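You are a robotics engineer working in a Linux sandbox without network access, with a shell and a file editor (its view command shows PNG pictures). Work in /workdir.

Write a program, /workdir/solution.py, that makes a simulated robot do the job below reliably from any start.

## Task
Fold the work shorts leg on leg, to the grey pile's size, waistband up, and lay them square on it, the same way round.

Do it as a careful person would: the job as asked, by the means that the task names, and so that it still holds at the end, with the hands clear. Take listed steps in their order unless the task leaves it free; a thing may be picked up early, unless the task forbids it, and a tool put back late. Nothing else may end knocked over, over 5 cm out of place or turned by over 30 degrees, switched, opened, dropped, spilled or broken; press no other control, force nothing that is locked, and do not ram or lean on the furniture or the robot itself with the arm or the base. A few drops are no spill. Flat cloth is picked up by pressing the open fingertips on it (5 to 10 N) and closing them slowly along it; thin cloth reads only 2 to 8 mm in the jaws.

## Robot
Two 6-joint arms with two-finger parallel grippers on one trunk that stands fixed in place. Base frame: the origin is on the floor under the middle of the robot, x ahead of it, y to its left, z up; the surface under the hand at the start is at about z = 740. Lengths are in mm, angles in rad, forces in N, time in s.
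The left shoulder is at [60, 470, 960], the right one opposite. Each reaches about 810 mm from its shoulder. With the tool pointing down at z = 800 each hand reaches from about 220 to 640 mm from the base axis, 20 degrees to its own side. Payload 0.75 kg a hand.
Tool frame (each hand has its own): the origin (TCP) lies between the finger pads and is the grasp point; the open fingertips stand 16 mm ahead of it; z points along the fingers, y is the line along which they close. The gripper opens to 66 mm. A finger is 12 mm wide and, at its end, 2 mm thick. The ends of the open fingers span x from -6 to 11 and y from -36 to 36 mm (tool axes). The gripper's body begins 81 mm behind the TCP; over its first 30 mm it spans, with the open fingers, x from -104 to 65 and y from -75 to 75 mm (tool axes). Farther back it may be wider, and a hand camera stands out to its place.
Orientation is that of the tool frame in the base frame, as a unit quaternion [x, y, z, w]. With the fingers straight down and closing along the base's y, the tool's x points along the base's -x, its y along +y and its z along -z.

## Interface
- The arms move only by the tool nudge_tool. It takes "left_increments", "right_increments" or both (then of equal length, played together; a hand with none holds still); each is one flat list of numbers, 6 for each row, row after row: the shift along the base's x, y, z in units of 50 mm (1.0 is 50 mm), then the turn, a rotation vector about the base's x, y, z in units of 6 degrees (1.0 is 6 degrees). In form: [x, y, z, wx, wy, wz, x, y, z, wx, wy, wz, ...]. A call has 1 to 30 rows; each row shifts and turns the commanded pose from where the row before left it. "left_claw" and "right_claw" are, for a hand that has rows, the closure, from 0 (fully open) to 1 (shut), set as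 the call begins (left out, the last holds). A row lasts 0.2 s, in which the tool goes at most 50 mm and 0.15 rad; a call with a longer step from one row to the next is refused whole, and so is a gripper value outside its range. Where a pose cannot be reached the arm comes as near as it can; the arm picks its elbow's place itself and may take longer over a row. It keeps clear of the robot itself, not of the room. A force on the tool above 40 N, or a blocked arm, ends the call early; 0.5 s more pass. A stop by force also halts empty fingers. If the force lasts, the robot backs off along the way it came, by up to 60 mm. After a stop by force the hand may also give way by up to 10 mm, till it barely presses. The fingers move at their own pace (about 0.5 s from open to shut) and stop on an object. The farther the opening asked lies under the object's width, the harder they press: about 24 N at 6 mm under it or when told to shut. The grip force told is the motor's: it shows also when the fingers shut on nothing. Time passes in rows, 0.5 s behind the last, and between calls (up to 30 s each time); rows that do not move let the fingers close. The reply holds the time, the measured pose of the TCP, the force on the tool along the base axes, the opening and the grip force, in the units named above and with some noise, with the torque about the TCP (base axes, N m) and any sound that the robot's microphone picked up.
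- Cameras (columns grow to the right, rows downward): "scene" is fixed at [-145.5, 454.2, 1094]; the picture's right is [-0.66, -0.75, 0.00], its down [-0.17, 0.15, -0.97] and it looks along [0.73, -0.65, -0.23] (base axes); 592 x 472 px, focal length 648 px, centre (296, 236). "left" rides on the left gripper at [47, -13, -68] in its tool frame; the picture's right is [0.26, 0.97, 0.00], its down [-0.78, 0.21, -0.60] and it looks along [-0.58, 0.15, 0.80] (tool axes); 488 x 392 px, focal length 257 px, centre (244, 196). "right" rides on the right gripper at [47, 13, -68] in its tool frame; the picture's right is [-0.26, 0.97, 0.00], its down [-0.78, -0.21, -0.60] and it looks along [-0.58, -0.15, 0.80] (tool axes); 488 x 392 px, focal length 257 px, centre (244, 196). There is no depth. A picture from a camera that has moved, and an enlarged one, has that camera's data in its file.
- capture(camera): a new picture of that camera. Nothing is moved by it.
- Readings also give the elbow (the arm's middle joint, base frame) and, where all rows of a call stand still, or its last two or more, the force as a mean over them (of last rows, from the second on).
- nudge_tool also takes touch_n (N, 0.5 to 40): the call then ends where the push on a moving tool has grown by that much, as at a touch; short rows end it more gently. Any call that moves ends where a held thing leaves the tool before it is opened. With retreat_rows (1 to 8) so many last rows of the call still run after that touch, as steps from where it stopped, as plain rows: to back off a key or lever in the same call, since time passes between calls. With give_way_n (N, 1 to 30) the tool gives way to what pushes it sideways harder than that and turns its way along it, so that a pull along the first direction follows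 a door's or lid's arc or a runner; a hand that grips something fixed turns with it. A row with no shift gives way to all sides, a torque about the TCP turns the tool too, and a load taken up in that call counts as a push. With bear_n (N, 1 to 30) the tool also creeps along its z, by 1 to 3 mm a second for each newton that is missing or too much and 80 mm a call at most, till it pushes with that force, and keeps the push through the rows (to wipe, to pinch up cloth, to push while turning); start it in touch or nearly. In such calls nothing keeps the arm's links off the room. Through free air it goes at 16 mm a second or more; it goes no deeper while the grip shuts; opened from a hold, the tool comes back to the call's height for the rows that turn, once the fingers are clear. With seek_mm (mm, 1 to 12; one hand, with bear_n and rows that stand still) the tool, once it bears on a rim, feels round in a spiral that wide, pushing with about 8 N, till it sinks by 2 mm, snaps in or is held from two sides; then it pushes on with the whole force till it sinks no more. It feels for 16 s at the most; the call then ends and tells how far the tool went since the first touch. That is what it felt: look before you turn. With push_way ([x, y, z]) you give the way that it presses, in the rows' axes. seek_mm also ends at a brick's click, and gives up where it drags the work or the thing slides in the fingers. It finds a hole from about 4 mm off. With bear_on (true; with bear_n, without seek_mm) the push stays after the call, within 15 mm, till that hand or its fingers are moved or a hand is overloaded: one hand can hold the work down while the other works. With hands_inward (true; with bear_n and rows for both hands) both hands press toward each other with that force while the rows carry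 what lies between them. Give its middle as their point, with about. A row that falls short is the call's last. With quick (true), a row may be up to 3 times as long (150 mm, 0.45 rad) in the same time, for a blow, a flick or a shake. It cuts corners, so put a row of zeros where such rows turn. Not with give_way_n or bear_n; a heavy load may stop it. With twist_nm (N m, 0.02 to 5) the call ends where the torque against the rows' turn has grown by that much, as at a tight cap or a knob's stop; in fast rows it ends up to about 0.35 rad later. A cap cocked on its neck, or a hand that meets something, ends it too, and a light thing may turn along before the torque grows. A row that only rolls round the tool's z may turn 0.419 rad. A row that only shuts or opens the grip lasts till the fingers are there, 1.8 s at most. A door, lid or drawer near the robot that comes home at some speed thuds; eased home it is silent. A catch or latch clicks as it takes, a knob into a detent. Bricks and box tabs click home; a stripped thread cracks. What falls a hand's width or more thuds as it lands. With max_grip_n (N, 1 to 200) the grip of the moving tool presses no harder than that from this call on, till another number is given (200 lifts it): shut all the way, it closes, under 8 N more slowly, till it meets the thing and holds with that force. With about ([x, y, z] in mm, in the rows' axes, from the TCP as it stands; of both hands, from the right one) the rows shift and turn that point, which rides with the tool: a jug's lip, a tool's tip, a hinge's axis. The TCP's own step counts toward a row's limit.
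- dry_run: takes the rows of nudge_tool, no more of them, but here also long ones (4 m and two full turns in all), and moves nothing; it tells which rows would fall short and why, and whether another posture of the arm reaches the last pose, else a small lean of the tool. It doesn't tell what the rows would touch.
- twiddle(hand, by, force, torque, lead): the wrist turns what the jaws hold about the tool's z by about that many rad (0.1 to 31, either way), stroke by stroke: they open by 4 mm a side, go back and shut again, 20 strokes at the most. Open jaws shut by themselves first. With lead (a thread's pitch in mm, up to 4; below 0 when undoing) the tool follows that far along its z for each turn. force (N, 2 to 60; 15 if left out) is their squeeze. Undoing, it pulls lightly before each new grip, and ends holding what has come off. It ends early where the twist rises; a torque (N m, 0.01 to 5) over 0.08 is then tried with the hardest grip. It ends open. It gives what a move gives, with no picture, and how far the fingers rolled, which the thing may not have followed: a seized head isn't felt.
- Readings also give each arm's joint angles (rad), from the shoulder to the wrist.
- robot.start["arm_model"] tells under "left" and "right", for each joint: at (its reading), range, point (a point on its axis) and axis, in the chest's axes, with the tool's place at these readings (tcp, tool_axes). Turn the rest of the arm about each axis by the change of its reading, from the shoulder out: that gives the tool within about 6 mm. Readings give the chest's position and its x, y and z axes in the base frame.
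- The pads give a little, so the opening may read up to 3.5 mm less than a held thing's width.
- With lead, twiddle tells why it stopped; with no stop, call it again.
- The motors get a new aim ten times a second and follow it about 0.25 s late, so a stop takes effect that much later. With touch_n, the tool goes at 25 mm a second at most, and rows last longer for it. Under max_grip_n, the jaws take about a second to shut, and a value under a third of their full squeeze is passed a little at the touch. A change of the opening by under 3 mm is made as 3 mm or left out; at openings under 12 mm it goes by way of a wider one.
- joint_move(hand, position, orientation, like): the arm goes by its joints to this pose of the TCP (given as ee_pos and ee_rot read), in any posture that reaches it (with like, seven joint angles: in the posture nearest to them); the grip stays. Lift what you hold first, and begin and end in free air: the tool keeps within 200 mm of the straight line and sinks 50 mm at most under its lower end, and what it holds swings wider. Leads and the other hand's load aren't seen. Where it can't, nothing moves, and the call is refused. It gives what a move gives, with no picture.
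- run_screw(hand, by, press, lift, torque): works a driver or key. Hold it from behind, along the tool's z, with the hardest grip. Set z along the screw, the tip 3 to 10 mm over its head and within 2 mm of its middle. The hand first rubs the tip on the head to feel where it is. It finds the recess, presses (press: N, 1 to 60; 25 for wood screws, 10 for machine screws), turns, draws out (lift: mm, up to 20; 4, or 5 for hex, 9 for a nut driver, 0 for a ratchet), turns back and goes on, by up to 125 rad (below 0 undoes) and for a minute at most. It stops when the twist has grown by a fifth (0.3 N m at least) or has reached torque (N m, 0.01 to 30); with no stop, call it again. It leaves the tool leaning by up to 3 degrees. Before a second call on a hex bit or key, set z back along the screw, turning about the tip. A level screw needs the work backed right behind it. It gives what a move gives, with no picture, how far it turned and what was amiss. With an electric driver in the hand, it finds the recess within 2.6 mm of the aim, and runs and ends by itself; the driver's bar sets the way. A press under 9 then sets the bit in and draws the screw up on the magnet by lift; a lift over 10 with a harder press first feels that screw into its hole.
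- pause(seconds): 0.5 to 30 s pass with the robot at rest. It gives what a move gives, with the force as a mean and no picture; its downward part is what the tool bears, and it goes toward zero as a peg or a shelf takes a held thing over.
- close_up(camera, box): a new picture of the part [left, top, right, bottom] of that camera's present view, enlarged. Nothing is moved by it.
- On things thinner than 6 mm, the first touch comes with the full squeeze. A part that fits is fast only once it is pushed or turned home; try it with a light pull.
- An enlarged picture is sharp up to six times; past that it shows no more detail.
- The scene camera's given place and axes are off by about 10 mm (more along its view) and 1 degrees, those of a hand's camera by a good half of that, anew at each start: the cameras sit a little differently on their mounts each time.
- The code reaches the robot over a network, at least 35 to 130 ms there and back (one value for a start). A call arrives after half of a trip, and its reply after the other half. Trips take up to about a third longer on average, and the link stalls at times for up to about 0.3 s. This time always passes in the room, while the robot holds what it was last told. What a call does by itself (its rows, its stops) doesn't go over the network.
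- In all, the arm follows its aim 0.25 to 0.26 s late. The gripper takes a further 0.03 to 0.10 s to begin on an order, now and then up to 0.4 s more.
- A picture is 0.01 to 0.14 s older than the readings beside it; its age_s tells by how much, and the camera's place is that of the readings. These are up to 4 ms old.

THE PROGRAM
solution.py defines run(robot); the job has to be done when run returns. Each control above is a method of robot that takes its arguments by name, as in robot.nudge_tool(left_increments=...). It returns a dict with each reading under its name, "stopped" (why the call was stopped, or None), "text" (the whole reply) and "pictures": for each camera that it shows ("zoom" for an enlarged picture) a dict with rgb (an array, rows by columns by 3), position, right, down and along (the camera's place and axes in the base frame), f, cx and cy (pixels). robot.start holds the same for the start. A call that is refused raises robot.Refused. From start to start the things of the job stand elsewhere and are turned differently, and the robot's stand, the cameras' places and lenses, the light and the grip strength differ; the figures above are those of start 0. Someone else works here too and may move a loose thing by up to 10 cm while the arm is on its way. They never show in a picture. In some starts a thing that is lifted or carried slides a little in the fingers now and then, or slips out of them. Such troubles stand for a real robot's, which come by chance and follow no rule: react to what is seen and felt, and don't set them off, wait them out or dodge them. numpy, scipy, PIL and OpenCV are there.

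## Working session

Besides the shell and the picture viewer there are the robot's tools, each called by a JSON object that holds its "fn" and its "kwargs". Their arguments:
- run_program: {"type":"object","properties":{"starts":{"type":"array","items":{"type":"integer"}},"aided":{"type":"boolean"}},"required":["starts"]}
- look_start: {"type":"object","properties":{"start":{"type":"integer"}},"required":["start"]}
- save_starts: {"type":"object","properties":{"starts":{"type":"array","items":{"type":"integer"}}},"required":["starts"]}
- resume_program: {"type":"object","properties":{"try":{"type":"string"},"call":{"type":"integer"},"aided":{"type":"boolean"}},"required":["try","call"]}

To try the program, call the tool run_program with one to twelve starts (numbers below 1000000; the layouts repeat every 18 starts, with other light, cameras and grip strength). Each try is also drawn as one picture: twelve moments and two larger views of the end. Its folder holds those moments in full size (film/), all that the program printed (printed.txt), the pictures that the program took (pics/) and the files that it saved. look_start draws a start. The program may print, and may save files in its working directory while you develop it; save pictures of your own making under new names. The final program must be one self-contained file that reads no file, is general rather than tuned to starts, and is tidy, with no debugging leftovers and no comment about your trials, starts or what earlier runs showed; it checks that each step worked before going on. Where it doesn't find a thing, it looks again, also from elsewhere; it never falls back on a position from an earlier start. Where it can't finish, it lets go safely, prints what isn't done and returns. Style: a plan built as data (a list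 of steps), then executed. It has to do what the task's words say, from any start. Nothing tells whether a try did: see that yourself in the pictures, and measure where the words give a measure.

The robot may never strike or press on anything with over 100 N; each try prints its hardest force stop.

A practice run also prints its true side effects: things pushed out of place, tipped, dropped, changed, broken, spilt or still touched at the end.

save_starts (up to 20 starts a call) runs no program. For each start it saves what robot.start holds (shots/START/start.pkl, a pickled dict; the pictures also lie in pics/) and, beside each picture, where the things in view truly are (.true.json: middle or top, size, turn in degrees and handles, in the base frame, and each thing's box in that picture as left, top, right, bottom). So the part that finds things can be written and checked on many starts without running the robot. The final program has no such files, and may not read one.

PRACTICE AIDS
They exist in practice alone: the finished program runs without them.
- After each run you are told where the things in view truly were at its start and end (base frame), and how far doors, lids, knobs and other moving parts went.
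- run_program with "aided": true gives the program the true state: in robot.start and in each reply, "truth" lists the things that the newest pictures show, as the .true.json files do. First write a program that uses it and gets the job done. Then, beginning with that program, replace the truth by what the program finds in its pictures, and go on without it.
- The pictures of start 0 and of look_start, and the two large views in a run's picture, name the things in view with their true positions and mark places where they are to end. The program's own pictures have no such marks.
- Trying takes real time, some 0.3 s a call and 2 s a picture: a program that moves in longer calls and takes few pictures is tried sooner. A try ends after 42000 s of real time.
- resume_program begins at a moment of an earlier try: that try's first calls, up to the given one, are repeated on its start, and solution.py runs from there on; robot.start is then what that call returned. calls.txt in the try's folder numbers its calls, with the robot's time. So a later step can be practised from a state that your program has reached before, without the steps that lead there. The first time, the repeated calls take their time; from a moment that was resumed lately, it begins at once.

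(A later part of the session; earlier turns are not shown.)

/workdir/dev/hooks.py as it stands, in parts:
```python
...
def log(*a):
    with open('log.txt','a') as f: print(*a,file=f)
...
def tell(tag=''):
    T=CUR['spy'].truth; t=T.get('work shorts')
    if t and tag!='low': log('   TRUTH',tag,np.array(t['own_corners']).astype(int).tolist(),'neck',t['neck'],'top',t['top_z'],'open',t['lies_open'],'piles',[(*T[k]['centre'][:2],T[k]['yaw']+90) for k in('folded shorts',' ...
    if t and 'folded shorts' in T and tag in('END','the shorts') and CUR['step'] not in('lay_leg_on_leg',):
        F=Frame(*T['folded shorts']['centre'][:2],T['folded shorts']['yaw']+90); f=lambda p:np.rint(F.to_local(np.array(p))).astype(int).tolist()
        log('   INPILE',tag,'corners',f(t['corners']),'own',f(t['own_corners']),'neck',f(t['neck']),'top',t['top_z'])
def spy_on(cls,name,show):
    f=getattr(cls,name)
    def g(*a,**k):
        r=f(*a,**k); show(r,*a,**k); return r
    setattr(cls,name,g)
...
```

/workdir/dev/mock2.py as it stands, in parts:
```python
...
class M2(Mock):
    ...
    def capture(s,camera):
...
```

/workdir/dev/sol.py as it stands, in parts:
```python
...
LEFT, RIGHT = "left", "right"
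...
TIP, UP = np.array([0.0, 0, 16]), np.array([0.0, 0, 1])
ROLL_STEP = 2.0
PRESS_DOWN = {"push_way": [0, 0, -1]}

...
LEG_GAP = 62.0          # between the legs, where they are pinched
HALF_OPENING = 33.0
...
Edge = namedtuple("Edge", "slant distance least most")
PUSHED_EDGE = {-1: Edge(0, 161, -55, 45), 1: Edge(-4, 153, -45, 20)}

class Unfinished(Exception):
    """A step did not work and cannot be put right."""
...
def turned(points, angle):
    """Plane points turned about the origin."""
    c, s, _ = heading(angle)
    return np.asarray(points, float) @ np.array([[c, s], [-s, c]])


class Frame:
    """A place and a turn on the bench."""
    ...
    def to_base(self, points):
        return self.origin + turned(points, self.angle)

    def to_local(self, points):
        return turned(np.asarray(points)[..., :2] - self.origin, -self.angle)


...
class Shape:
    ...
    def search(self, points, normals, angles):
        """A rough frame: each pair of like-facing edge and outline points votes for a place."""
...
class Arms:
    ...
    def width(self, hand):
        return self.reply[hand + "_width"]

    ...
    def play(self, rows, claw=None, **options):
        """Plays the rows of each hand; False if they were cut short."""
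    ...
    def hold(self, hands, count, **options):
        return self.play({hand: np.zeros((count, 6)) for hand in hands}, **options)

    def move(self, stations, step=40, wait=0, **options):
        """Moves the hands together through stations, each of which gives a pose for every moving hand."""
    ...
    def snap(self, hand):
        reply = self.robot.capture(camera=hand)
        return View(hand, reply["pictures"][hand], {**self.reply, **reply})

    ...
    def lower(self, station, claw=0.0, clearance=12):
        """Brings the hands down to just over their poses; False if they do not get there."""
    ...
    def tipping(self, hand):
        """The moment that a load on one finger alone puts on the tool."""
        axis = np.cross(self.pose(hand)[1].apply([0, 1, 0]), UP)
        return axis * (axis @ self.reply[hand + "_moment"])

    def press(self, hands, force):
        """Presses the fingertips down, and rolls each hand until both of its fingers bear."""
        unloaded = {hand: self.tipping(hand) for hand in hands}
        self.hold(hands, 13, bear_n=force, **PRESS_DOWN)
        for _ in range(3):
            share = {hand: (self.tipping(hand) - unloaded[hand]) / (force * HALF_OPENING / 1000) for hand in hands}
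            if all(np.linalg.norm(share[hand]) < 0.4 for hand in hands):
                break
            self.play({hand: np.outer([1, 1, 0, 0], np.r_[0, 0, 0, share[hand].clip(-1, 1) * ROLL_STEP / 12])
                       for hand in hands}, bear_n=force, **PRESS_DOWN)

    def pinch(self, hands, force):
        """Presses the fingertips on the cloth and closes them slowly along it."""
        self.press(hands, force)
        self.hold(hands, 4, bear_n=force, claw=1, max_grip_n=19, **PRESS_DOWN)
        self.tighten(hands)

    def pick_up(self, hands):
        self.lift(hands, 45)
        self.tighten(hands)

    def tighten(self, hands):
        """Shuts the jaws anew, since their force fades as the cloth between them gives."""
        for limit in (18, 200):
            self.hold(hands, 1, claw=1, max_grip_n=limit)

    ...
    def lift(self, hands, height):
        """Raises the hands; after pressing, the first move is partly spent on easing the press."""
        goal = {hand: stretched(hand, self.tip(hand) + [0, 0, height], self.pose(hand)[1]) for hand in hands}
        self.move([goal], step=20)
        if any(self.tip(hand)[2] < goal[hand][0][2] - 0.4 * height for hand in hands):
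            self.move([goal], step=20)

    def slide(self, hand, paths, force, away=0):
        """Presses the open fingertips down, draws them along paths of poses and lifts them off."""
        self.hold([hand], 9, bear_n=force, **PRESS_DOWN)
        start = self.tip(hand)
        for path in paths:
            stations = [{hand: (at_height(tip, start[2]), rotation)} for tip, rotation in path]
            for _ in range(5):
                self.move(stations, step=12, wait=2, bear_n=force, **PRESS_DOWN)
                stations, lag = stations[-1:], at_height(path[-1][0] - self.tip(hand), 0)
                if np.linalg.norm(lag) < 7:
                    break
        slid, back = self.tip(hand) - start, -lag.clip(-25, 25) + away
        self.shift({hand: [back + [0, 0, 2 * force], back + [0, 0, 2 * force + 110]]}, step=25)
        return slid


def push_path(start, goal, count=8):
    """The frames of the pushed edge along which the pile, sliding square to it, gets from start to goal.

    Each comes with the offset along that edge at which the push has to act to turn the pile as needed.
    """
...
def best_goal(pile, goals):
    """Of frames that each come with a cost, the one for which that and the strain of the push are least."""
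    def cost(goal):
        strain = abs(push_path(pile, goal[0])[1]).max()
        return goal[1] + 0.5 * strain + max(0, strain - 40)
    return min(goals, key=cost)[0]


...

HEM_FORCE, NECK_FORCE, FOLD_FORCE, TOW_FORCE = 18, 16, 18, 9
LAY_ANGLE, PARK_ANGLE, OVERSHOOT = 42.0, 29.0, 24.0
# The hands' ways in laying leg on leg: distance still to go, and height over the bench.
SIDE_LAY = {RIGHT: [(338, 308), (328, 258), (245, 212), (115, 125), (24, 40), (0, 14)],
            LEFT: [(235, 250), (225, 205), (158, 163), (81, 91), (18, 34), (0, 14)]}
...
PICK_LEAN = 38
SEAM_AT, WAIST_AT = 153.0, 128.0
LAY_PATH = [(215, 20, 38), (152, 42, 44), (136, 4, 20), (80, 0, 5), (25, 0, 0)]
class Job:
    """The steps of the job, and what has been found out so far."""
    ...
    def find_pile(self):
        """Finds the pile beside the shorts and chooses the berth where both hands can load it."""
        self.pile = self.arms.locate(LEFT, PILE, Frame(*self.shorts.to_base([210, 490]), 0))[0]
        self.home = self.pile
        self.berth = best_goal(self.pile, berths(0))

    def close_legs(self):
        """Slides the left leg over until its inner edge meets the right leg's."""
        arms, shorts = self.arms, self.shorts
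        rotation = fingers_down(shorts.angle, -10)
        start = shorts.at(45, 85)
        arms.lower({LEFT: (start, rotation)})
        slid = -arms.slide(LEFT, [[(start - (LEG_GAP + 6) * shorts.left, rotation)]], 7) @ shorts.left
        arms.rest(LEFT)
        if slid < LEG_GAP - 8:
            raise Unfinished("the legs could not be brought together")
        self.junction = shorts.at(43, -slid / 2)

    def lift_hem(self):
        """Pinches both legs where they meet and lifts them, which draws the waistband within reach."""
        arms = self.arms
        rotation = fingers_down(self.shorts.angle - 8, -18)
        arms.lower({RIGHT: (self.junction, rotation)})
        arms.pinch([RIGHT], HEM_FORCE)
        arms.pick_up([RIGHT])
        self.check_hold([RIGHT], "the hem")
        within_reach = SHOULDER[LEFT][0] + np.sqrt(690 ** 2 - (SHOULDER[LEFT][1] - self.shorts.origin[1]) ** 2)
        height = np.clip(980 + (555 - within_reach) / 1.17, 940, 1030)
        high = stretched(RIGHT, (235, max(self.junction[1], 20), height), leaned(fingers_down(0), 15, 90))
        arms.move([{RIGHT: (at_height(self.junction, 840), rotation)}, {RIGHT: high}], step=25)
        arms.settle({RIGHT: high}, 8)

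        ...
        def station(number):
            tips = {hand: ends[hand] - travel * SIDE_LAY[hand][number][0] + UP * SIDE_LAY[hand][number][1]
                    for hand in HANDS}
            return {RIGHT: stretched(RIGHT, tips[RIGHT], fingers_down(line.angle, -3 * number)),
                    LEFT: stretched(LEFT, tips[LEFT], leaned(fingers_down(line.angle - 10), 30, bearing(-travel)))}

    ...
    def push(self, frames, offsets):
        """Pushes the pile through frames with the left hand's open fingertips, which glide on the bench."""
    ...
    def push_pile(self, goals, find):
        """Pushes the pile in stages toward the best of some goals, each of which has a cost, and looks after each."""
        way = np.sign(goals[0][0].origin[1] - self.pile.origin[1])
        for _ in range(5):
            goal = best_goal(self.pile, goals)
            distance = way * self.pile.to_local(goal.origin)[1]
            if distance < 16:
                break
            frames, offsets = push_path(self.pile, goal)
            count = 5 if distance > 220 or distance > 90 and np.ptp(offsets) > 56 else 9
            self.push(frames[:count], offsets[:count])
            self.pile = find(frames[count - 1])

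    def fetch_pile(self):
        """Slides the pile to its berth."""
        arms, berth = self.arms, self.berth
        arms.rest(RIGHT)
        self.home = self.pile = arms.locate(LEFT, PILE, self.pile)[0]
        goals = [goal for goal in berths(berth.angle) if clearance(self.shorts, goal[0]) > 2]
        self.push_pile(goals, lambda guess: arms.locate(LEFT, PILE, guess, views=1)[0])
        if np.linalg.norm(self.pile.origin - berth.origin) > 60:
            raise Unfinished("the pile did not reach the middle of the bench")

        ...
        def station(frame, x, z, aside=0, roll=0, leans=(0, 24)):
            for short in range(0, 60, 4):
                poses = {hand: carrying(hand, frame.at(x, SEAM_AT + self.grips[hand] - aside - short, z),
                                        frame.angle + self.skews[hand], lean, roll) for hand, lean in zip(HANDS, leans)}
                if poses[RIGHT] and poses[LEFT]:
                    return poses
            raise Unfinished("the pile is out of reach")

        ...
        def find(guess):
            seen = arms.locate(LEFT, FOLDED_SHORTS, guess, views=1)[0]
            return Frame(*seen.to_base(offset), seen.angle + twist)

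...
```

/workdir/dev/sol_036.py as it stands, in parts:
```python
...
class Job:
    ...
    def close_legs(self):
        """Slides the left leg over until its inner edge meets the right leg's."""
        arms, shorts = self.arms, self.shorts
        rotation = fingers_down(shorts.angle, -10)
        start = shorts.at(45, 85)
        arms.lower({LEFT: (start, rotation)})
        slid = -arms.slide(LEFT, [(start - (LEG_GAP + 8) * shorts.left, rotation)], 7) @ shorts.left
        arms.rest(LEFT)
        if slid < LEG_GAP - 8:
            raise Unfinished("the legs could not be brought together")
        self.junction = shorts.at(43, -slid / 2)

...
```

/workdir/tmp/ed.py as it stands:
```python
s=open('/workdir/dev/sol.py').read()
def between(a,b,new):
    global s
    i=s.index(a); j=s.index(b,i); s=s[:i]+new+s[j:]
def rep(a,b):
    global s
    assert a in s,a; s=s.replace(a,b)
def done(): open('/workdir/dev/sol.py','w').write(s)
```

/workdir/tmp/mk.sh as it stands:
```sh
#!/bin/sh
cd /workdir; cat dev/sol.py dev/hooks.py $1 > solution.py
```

View /workdir/tmp/m2.png

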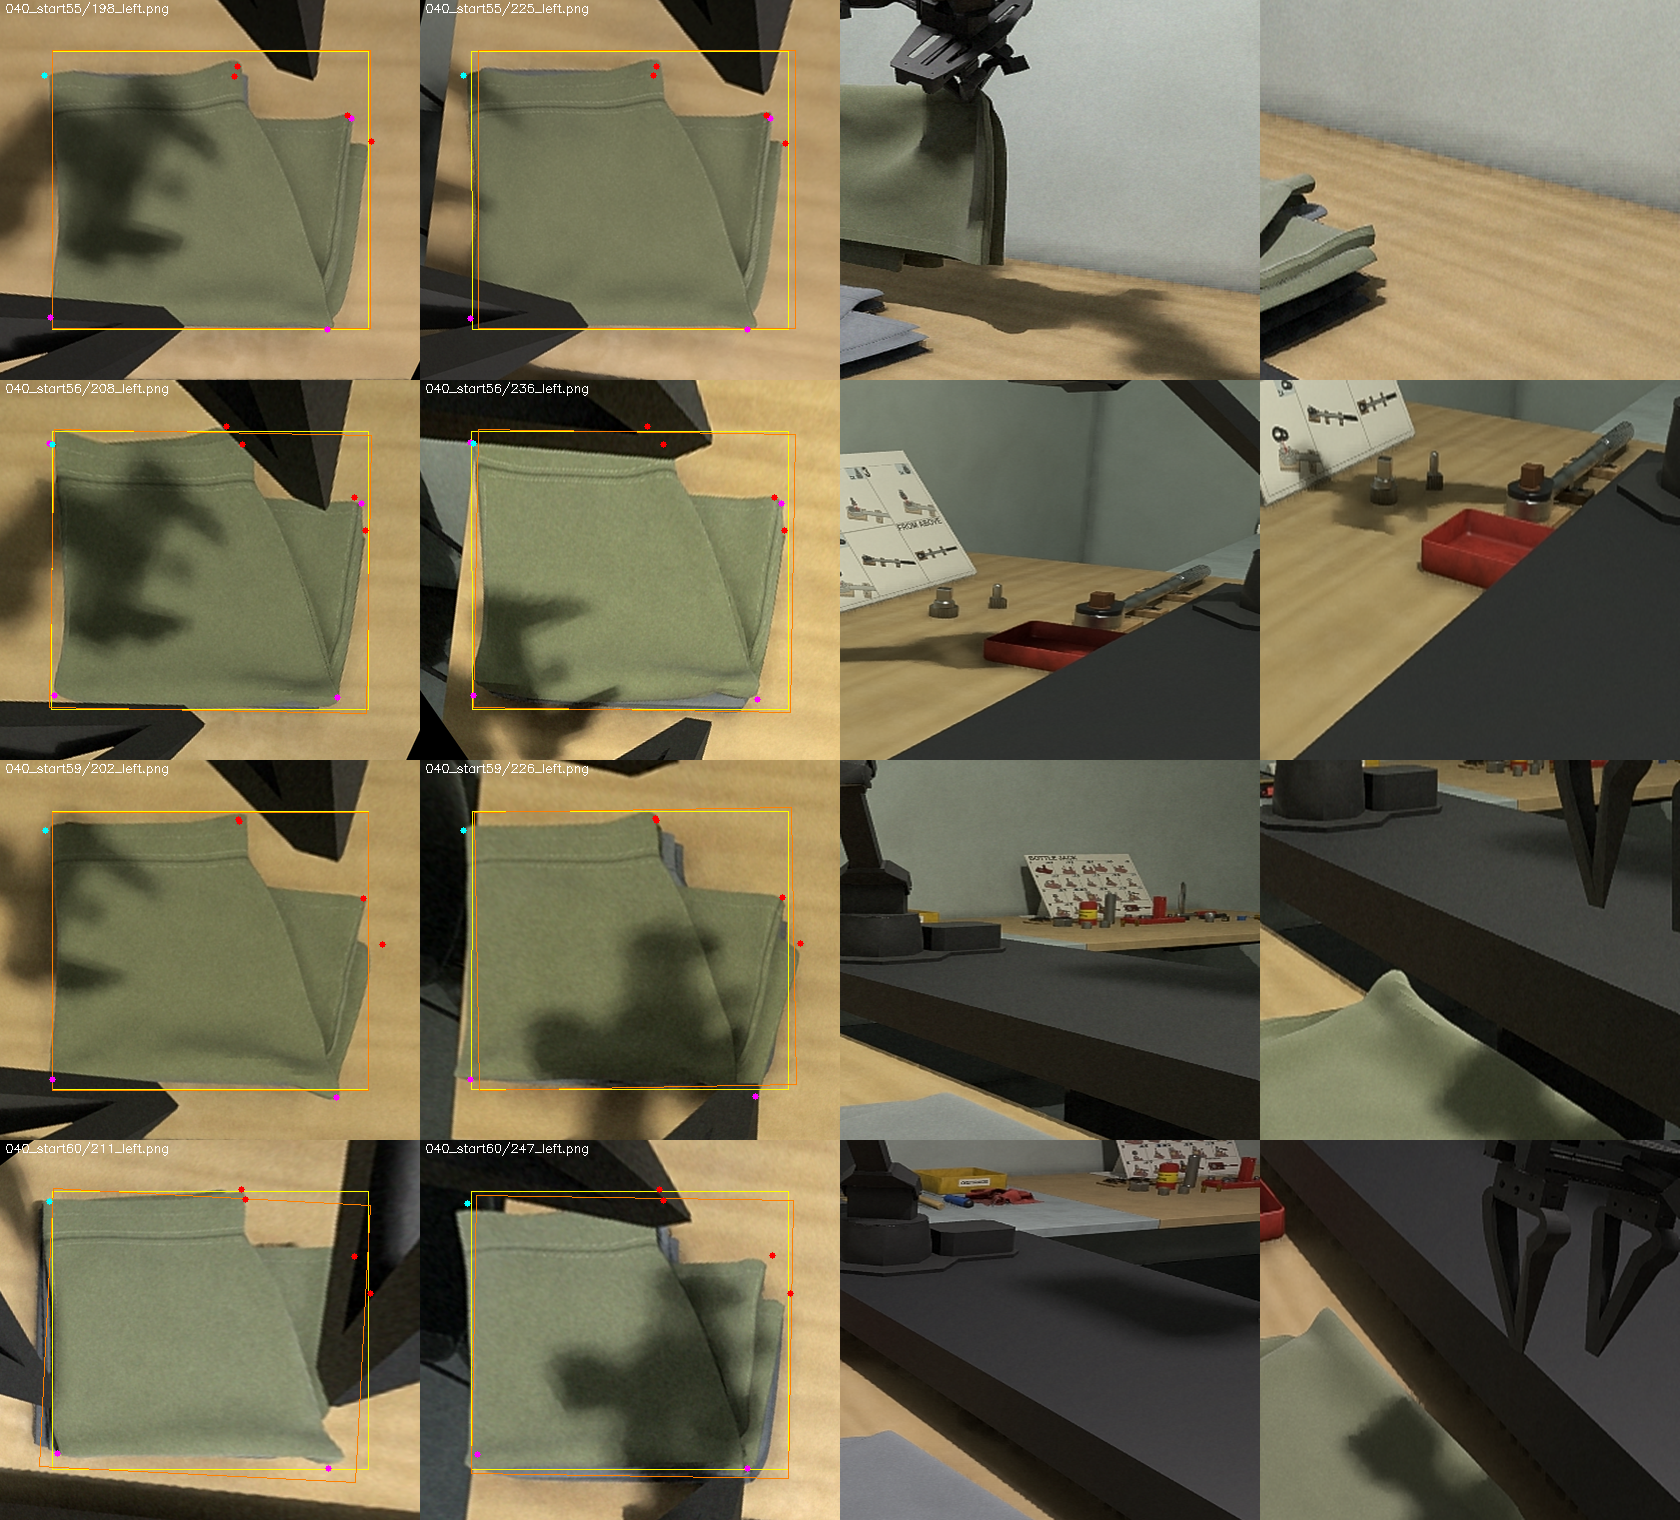

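View /workdir/tmp/m1.png

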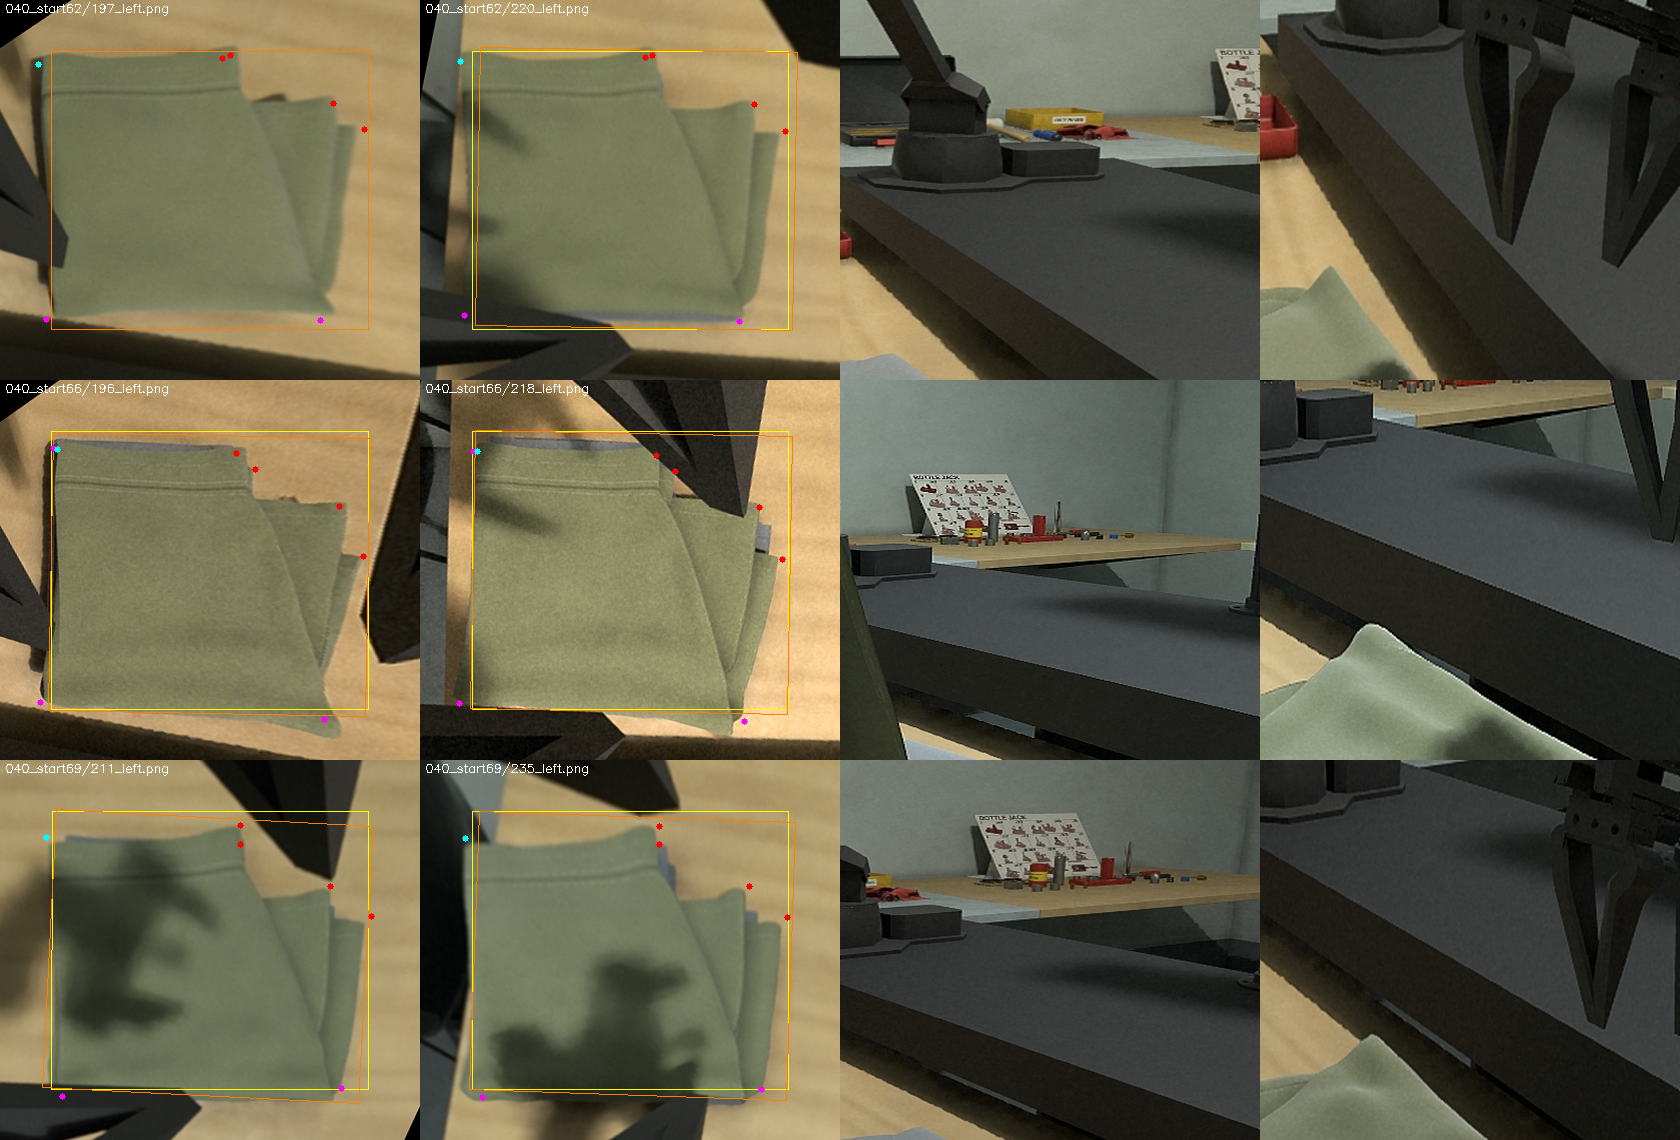

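```bash
cd /workdir; python3 - <<'P'
import re,glob,numpy as np,sys
sys.path.insert(0,'dev')
from sol import Frame
for d in sorted(glob.glob('runs/040_*')):
    L=open(d+'/log.txt').read().split('\n'); step=''
    for i,l in enumerate(L):
        if l.startswith('STEP'): step=l.split()[2]
        if 'PUSH' in l:
            f=[tuple(map(float,m)) for m in re.findall(r'\((-?\d+),(-?\d+),(-?[\d.]+)\)',l)]
            t=next((x for x in L[i:] if 'TRUTH' in x),None); loc=next((x for x in L[i:] if 'LOCATED' in x),'')
            P=re.findall(r'\((-?[\d.]+), (-?[\d.]+), (-?[\d.]+)\)',t)
            b=[x for x in L[max(0,i-12):i] if 'bear_n' in x]
            if not P: continue
            P=np.array(P,float); F=Frame(*f[1])
            print(d[-2:],step[:6],f[0],'->',f[1],'true off',F.to_local(P[0,:2]).round(),round(P[0,2]-F.angle,1),'low',F.to_local(P[-1,:2]).round(),len(b),[re.search(r'F=\[[^]]*\]',x).group(0) for x in b[:2]])
P
for s in 55 56 60 66; do awk '/STEP 8/,/STEP 9/' runs/040_start$s/log.txt | grep -E "bear_n|max_grip_n=200" | cut -c1-250; done
```

```text
54 fetch_ (408.0, 497.0, -2.5) -> (403.0, 325.0, -0.8) true off [-0.  3.] 1.8 low [-4.  3.] 2 ['F=[0. 1. 2.]', 'F=[3. 4. 4.]']
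54 fetch_ (404.0, 334.0, 1.2) -> (402.0, 152.0, 0.0) true off [-10.   4.] -1.0 low [-14.   7.] 2 ['F=[-2. -0.  0.]', 'F=[-3.  3.  5.]']
54 return (394.0, 163.0, -5.5) -> (402.0, 328.0, -1.1) true off [12. 13.] 9.1 low [10. 11.] 6 ['F=[-6.  8.  5.]', 'F=[  1. -10.   4.]']
54 return (411.0, 349.0, 13.5) -> (400.0, 493.0, -4.5) true off [0. 8.] 2.5 low [-1.  6.] 4 ['F=[-0. -1.  6.]', 'F=[ 3. -9.  6.]']
55 fetch_ (392.0, 477.0, 1.8) -> (398.0, 314.0, 2.3) true off [ 1. -7.] 1.7 low [-3. -6.] 4 ['F=[-3. -2.  6.]', 'F=[-1.  6.  4.]']
55 fetch_ (397.0, 310.0, 3.2) -> (402.0, 152.0, 0.0) true off [-3. -3.] 0.0 low [-2. -4.] 3 ['F=[ 0. -0.  1.]', 'F=[-9.  8. 10.]']
55 return (399.0, 150.0, -4.3) -> (397.0, 312.0, 3.5) true off [10. 21.] 10.5 low [13. 17.] 5 ['F=[-4.  8.  4.]', 'F=[  3. -10.   3.]']
55 return (406.0, 336.0, 9.7) -> (392.0, 473.0, 1.8) true off [ 8. 11.] 5.2 low [10.  5.] 3 ['F=[0. 1. 1.]', 'F=[ 2. -8.  2.]']
56 fetch_ (439.0, 473.0, -0.8) -> (431.0, 322.0, -5.1) true off [-4. -4.] 2.1 low [-6. -2.] 4 ['F=[-1.  1.  5.]', 'F=[5. 4. 4.]']
56 fetch_ (432.0, 317.0, -4.2) -> (415.0, 178.0, -10.0) true off [-6.  6.] 3.0 low [-8.  7.] 3 ['F=[0. 1. 4.]', 'F=[-2.  1. -1.]']
56 fetch_ (411.0, 182.0, -8.5) -> (409.0, 153.0, -2.0) true off [-2.  9.] 1.0 low [-3.  9.] 2 ['F=[-0. -0.  2.]', 'F=[2. 2. 1.]']
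56 return (407.0, 161.0, -6.3) -> (424.0, 315.0, -6.0) true off [ 9. 28.] 9.0 low [10. 24.] 6 ['F=[-2.  3.  8.]', 'F=[  3. -11.   4.]']
56 return (440.0, 340.0, -3.9) -> (447.0, 469.0, -2.8) true off [ 9. 26.] 8.8 low [ 9. 22.] 6 ['F=[-0. -1.  9.]', 'F=[ 2. -8.  4.]']
58 fetch_ (507.0, 533.0, -0.6) -> (480.0, 364.0, -15.3) true off [ -5. -20.] 1.3 low [ -9. -18.] 6 ['F=[-2. -0.  8.]', 'F=[3. 5. 1.]']
58 fetch_ (477.0, 347.0, -14.0) -> (432.0, 195.0, -18.0) true off [-5.  3.] 2.0 low [-7.  4.] 3 ['F=[-2.  0.  2.]', 'F=[4. 1. 2.]']
58 fetch_ (434.0, 199.0, -15.8) -> (428.0, 183.0, -14.0) true off [-5.  2.] 0.0 low [-7.  1.] 2 ['F=[0. 0. 1.]', 'F=[4. 2. 4.]']
58 fetch_ (431.0, 187.0, -14.9) -> (396.0, 173.0, -4.0) true off [ 19. -45.] -27.0 low [ 19. -37.] 3 ['F=[-1.  1.  1.]', 'F=[ 6. -2. -1.]']
59 fetch_ (403.0, 537.0, 1.6) -> (404.0, 344.0, -0.7) true off [ 1. -8.] 2.7 low [-3. -8.] 5 ['F=[0. 0. 1.]', 'F=[2. 7. 4.]']
59 fetch_ (408.0, 342.0, 0.9) -> (405.0, 157.0, -2.0) true off [-2.  5.] 2.0 low [-3.  5.] 3 ['F=[-0.  0.  2.]', 'F=[-2.  2. -1.]']
59 return (405.0, 166.0, -5.5) -> (406.0, 349.0, 2.2) true off [-1. 13.] 6.8 low [-1. 12.] 5 ['F=[-1.  2.  2.]', 'F=[ 1. -8.  3.]']
59 return (407.0, 370.0, 3.9) -> (403.0, 533.0, -2.4) true off [-6. 13.] 5.4 low [-3.  8.] 3 ['F=[0. 0. 1.]', 'F=[ 2. -6.  1.]']
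60 fetch_ (326.0, 620.0, 2.5) -> (351.0, 376.0, 8.5) true off [  1. -19.] 2.5 low [ -5. -14.] 5 ['F=[ 1. -0.  6.]', 'F=[0. 9. 4.]']
60 fetch_ (351.0, 364.0, 11.3) -> (371.0, 249.0, 9.3) true off [-0. -7.] 3.7 low [-6. -2.] 2 ['F=[1. 1. 2.]', 'F=[-2.  2. -1.]']
60 fetch_ (370.0, 251.0, 13.1) -> (388.0, 142.0, 6.0) true off [-6. -5.] 1.0 low [-11.  -1.] 3 ['F=[ 0. -0.  2.]', 'F=[-3.  4.  3.]']
60 return (381.0, 144.0, 2.1) -> (364.0, 380.0, 5.3) true off [7. 0.] 6.7 low [ 1. -3.] 3 ['F=[-3.  6.  8.]', 'F=[  3. -10.   2.]']
60 return (359.0, 388.0, 9.1) -> (347.0, 502.0, 3.3) true off [20.  5.] 5.7 low [15.  1.] 3 ['F=[0. 0. 2.]', 'F=[ 1. -9.  2.]']
60 return (353.0, 515.0, 6.1) -> (346.0, 616.0, 2.5) true off [24.  6.] 5.5 low [18.  3.] 4 ['F=[-0. -0.  2.]', 'F=[ 3. -9.  3.]']
62 fetch_ (340.0, 491.0, 2.3) -> (360.0, 312.0, 9.0) true off [-1.  6.] 2.0 low [-5.  7.] 2 ['F=[-0. -0.  2.]', 'F=[ 2.  2. -1.]']
62 fetch_ (363.0, 321.0, 10.3) -> (389.0, 134.0, 8.0) true off [-9. 10.] 1.0 low [-9. 10.] 2 ['F=[-0.  0.  1.]', 'F=[-3.  2. -0.]']
62 return (384.0, 144.0, 5.6) -> (369.0, 316.0, 3.9) true off [ 2. 20.] 8.1 low [ 4. 14.] 4 ['F=[-1.  3.  8.]', 'F=[  3. -10.   2.]']
62 return (370.0, 330.0, 9.7) -> (360.0, 487.0, -1.7) true off [ 9. 15.] 5.7 low [11.  9.] 3 ['F=[ 0. -0.  6.]', 'F=[ 1. -8.  0.]']
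63 fetch_ (383.0, 454.0, 0.8) -> (387.0, 298.0, 2.4) true off [-3. -9.] 1.6 low [-9. -7.] 5 ['F=[0. 0. 7.]', 'F=[ 3.  4. -1.]']
63 fetch_ (383.0, 291.0, 2.6) -> (392.0, 146.0, 4.0) true off [-1.  7.] 2.0 low [-6.  8.] 2 ['F=[-1. -0.  2.]', 'F=[-2.  3.  3.]']
63 return (390.0, 153.0, 1.2) -> (386.0, 301.0, 1.6) true off [-2.  2.] 7.4 low [-7. -1.] 2 ['F=[-3.  6.  6.]', 'F=[ 3. -6.  6.]']
63 return (407.0, 315.0, 11.7) -> (383.0, 450.0, 8.8) true off [-30.  13.] 0.2 low [-31.   8.] 3 ['F=[-3.  3.  6.]', 'F=[ 2. -8.  2.]']
66 fetch_ (377.0, 441.0, -4.9) -> (374.0, 287.0, 2.6) true off [-1.  4.] 5.4 low [-6.  5.] 2 ['F=[0. 0. 2.]', 'F=[2. 3. 3.]']
66 fetch_ (373.0, 293.0, 5.7) -> (388.0, 142.0, 6.0) true off [3. 1.] 3.0 low [-1.  1.] 3 ['F=[1. 0. 1.]', 'F=[-8.  8. 12.]']
66 return (388.0, 144.0, 3.0) -> (381.0, 291.0, 2.3) true off [2. 9.] 7.7 low [-1.  6.] 3 ['F=[-3.  6.  7.]', 'F=[  1. -12.   4.]']
66 return (374.0, 296.0, 4.0) -> (377.0, 437.0, -6.9) true off [16.  3.] 6.9 low [14.  2.] 3 ['F=[ 0. -1.  8.]', 'F=[ 0. -6.  2.]']
69 fetch_ (420.0, 509.0, 4.9) -> (426.0, 341.0, -1.1) true off [  3. -12.] 1.1 low [-3. -9.] 3 ['F=[1. 1. 6.]', 'F=[1. 5. 4.]']
69 fetch_ (424.0, 336.0, 0.0) -> (413.0, 173.0, -8.0) true off [2. 2.] 2.0 low [-5.  5.] 2 ['F=[-1.  0.  7.]', 'F=[-3.  1.  4.]']
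69 fetch_ (409.0, 180.0, -6.8) -> (408.0, 162.0, -4.0) true off [4. 1.] 3.0 low [-2.  5.] 2 ['F=[-1. -0.  4.]', 'F=[-2.  2.  2.]']
69 return (406.0, 169.0, -5.7) -> (418.0, 337.0, -2.5) true off [15. 16.] 8.5 low [10. 13.] 6 ['F=[-1.  2.  8.]', 'F=[ 4. -8.  3.]']
69 return (429.0, 358.0, 0.5) -> (424.0, 505.0, 2.9) true off [14. -3.] 7.1 low [ 9. -5.] 2 ['F=[-1. -0.  8.]', 'F=[ 2. -4.  3.]']
70 fetch_ (426.0, 454.0, 1.0) -> (423.0, 310.0, -3.5) true off [-3.  5.] 3.5 low [-7.  7.] 2 ['F=[1. 0. 2.]', 'F=[3. 1. 1.]']
70 fetch_ (422.0, 318.0, -1.3) -> (411.0, 167.0, -6.0) true off [-2.  7.] 3.0 low [-4.  8.] 3 ['F=[-2. -0.  2.]', 'F=[-3.  3.  3.]']
70 fetch_ (412.0, 174.0, -4.9) -> (411.0, 136.0, 2.0) true off [-4. 11.] 1.0 low [-6.  9.] 2 ['F=[-1. -0.  2.]', 'F=[4. 0. 4.]']
#138 t=203 n bear_n=18 l [498.1 -72.5 747.6] F=[-2.  3. 17.] w=65.9 g=0.0 r [ 588.7 -233.3  753.3] F=[-8. -4. 19.] w=65.9 g=0.1 roll=0.2 M=-0.24 roll=-0.8 M=0.60 
#139 t=204 n bear_n=18 l [498.4 -73.1 747.6] F=[-5.  7. 18.] w=65.9 g=0.0 r [ 590.  -232.7  753.1] F=[-10.  -4.  17.] w=65.9 g=0.1 roll=-0.1 M=0.12 roll=-0.1 M=-0.00 
#140 t=209 n left_claw=1,bear_n=18,max_grip_n=19 l [503.1 -73.4 747.8] F=[ 3. -1. 18.] w=9.4 g=16.7 r [ 593.3 -230.1  753. ] F=[ 2. -1. 19.] w=7.4 g=18.7 roll=-0.2 M=-0.01 roll=-1.1 M=0.11 
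#142 t=211 n left_claw=1,max_grip_n=200 l [503.1 -73.4 747.8] F=[ 2. -2. 19.] w=7.8 g=27.8 r [ 593.3 -230.1  753. ] F=[ 2.  0. 18.] w=7.4 g=18.7 
#146 t=215 n left_claw=1,max_grip_n=200 l [498.3 -68.8 772.2] F=[ 1.  0. -3.] w=6.2 g=23.6 r [ 589.8 -231.1  789. ] F=[ 1. -0. -3.] w=7.0 g=17.3 
#151 t=225 n bear_n=18 l [487.4 -55.2 748.4] F=[-6.  6. 18.] w=65.5 g=0.0 r [ 569.5 -211.5  750.4] F=[-7. -5. 19.] w=66.0 g=1.5 roll=0.4 M=-0.41 roll=-0.8 M=0.62 
#152 t=227 n bear_n=18 l [488.1 -56.  748.2] F=[-6.  8. 17.] w=65.5 g=0.0 r [ 571.7 -210.7  750.5] F=[-9. -4. 17.] w=65.5 g=0.4 roll=-0.6 M=0.17 roll=-0.1 M=0.01 
#153 t=231 n left_claw=1,bear_n=18,max_grip_n=19 l [490.5 -58.7 748.3] F=[-5.  6. 18.] w=10.3 g=16.5 r [ 574.2 -208.7  750.4] F=[ 2. -2. 20.] w=6.5 g=24.6 roll=-0.5 M=0.03 roll=-0.7 M=0.18 
#155 t=234 n left_claw=1,max_grip_n=200 l [491.9 -58.1 748.3] F=[-4.  5. 19.] w=6.8 g=20.3 r [ 574.  -208.7  750.4] F=[ 2. -2. 19.] w=6.5 g=24.6 
#159 t=238 n left_claw=1,max_grip_n=200 l [489.1 -56.  780.7] F=[ 2. -2. -2.] w=6.3 g=18.9 r [ 571.4 -209.8  788.8] F=[ 2.  1. -3.] w=6.3 g=24.2 
#151 t=224 n bear_n=18 l [516.7 -77.1 747.6] F=[-4.  5. 17.] w=65.6 g=0.0 r [ 602.1 -229.8  755.3] F=[-9. -3. 18.] w=66.0 g=0.3 roll=0.4 M=-0.14 roll=-0.4 M=0.17 
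#152 t=226 n bear_n=18 l [517.3 -77.8 747.8] F=[-5.  7. 18.] w=65.6 g=0.1 r [ 603.6 -229.3  755.4] F=[-10.  -2.  17.] w=65.6 g=0.0 roll=0.2 M=-0.05 roll=-0.3 M=-0.09 
#153 t=230 n left_claw=1,bear_n=18,max_grip_n=19 l [518.  -79.7 747.8] F=[-3.  4. 15.] w=7.6 g=17.0 r [ 607.8 -228.3  755.9] F=[-2.  1. 18.] w=6.2 g=25.4 roll=0.5 M=0.07 roll=-1.0 M=0.07  SHORT left hand out of reach, approached as far as the arm can
#155 t=232 n left_claw=1,max_grip_n=200 l [517.9 -79.8 747.9] F=[ 3. -2. 17.] w=6.4 g=33.1 r [ 608.  -228.2  755.9] F=[-2. -0. 18.] w=6.2 g=24.6 
#159 t=237 n left_claw=1,max_grip_n=200 l [513.2 -74.7 778.9] F=[ 2. -2. -2.] w=6.0 g=33.2 r [ 605.7 -229.4  793.6] F=[-1.  2. -2.] w=6.0 g=24.1 
#136 t=207 n bear_n=18 l [506.6 -88.3 750.4] F=[-4.  5. 16.] w=65.5 g=0.1 r [ 583.8 -237.4  751.7] F=[-7. -2. 18.] w=66.0 g=0.0 roll=0.3 M=-0.17 roll=-0.2 M=0.53 
#137 t=208 n bear_n=18 l [506.9 -88.7 750.3] F=[-7.  6. 19.] w=65.5 g=0.0 r [ 585.8 -236.6  751.5] F=[-9. -3. 18.] w=66.0 g=0.1 roll=0.1 M=-0.09 roll=0.5 M=0.04 
#138 t=213 n left_claw=1,bear_n=18,max_grip_n=19 l [511.  -91.6 750.4] F=[-1.  2. 18.] w=7.7 g=17.5 r [ 589.6 -233.3  751.5] F=[-2. -0. 18.] w=8.4 g=17.3 roll=0.5 M=0.09 roll=-0.6 M=-0.04  SHORT left hand out of reach, approached as far as the arm ca
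#140 t=215 n left_claw=1,max_grip_n=200 l [511.1 -91.7 750.4] F=[ 3. -3. 19.] w=7.0 g=33.3 r [ 589.6 -233.3  751.5] F=[-2.  0. 19.] w=8.2 g=16.9 
#144 t=219 n left_claw=1,max_grip_n=200 l [505.4 -85.5 776. ] F=[ 5. -6. -2.] w=6.7 g=33.1 r [ 587.8 -234.1  793.5] F=[ 3.  0. -2.] w=6.2 g=33.2 
```

```bash
cd /workdir; cp dev/sol.py dev/sol_040.py; cat tmp/ed.py; python3 - <<'P'
exec(open('/workdir/tmp/ed.py').read())
between('    def press(self, hands, force):','    def pick_up(self, hands):','''    def pinch(self, hands, force, roll=2.0):
        """Presses the fingertips on the cloth, rolls the hands toward a finger that does not bear, and closes slowly."""
        unloaded = {hand: self.tipping(hand) for hand in hands}
        self.hold(hands, 13, bear_n=force, **PRESS_DOWN)
        share = {hand: (self.tipping(hand) - unloaded[hand]) / (force * HALF_OPENING / 1000) for hand in hands}
        if roll and any(np.linalg.norm(share[hand]) > 0.4 for hand in hands):
            self.play({hand: np.outer([1, 1, 0, 0], np.r_[0, 0, 0, share[hand].clip(-1, 1) * roll / 12])
                       for hand in hands}, bear_n=force, **PRESS_DOWN)
        self.hold(hands, 4, bear_n=force, claw=1, max_grip_n=19, **PRESS_DOWN)
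        self.tighten(hands)

    def unpinch(self, station, force):
        """Sets the hands down where they pinched and opens them along the cloth, which spreads it again."""
        near = {hand: (tip + [0, 0, 6], rotation) for hand, (tip, rotation) in station.items()}
        self.move([near], step=15)
        self.hold(list(station), 9, bear_n=force, **PRESS_DOWN)
        self.hold(list(station), 5, bear_n=force, claw=0, **PRESS_DOWN)
        self.lift(list(station), 45)

''')
rep("ROLL_STEP = 2.0\n","")
rep("(LEG_GAP + 6)","(LEG_GAP + 8)")
between("        arms.lower({RIGHT: (self.junction, rotation)})","        within_reach =",'''        for roll in HEM_ROLLS:
            if not arms.lower({RIGHT: (self.junction, rotation)}):
                raise Unfinished("the hem is out of reach")
            arms.pinch([RIGHT], HEM_FORCE, roll)
            arms.pick_up([RIGHT])
            if arms.width(RIGHT) > TWO_PLIES:
                break
            arms.unpinch({RIGHT: (self.junction, rotation)}, HEM_FORCE)
        else:
            raise Unfinished("the two legs could not be pinched together")
''')
rep("HEM_FORCE, NECK_FORCE, FOLD_FORCE, TOW_FORCE = 18, 16, 18, 9\n","HEM_FORCE, NECK_FORCE, FOLD_FORCE, TOW_FORCE = 18, 16, 18, 9\nHEM_ROLLS = (1.2, 1.2, 0.6)\nTWO_PLIES = 2.95\n")
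rep("SEAM_AT, WAIST_AT = 153.0, 128.0","SEAM_AT, WAIST_AT = 150.0, 132.0")
rep("PUSHED_EDGE = {-1: Edge(0, 161, -55, 45), 1: Edge(-4, 153, -45, 20)}","PUSHED_EDGE = {-1: Edge(-1, 161, -55, 45), 1: Edge(-6, 161, -45, 20)}")
between("        for _ in range(5):\n            goal = best_goal(self.pile, goals)","    def fetch_pile(self):",'''        for _ in range(5):
            pile = self.pile
            nearest = min((goal for goal, _ in goals),
                          key=lambda goal: abs(goal.to_local(pile.origin)[0]) + 2 * abs(goal.angle - pile.angle))
            distance = way * pile.to_local(nearest.origin)[1]
            if distance < 16:
                break
            straight = Frame(*pile.to_base(turned([0, way * distance], PUSHED_EDGE[way].slant)), pile.angle)
            frames, offsets = push_path(pile, best_goal(pile, goals) if distance > 75 else straight)
            count = 5 if distance > 220 or distance > 150 and np.ptp(offsets) > 56 else 9
            self.push(frames[:count], offsets[:count])
            self.pile = find(frames[count - 1])

''')
rep("way = np.sign(goals[0][0].origin[1] - self.pile.origin[1])","way = int(np.sign(goals[0][0].origin[1] - self.pile.origin[1]))")
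done()
P
cat > tmp/x.py <<'P'
HEM_ROLLS=(3.6,1.2,0.6); STOP='lift_hem'
Job.find_pile=lambda s:None; Job.find_pile.__name__='find_pile'
def pk(r,s,hands):
    s.snap(RIGHT); s.robot.capture(camera='scene'); tell('picked')
spy_on(Arms,'pick_up',pk)
def up(r,s):
    s.arms.robot.capture(camera='scene'); s.arms.snap(RIGHT); tell('high')
spy_on(Job,'lift_hem',up)
P
tmp/mk.sh tmp/x.py; python3 dev/mock2.py 7 6 2>&1 | tail -8
```

```text
s=open('/workdir/dev/sol.py').read()
def between(a,b,new):
    global s
    i=s.index(a); j=s.index(b,i); s=s[:i]+new+s[j:]
def rep(a,b):
    global s
    assert a in s,a; s=s.replace(a,b)
def done(): open('/workdir/dev/sol.py','w').write(s)
start 7
  time 67 calls 46
start 6
  time 67 calls 46
```

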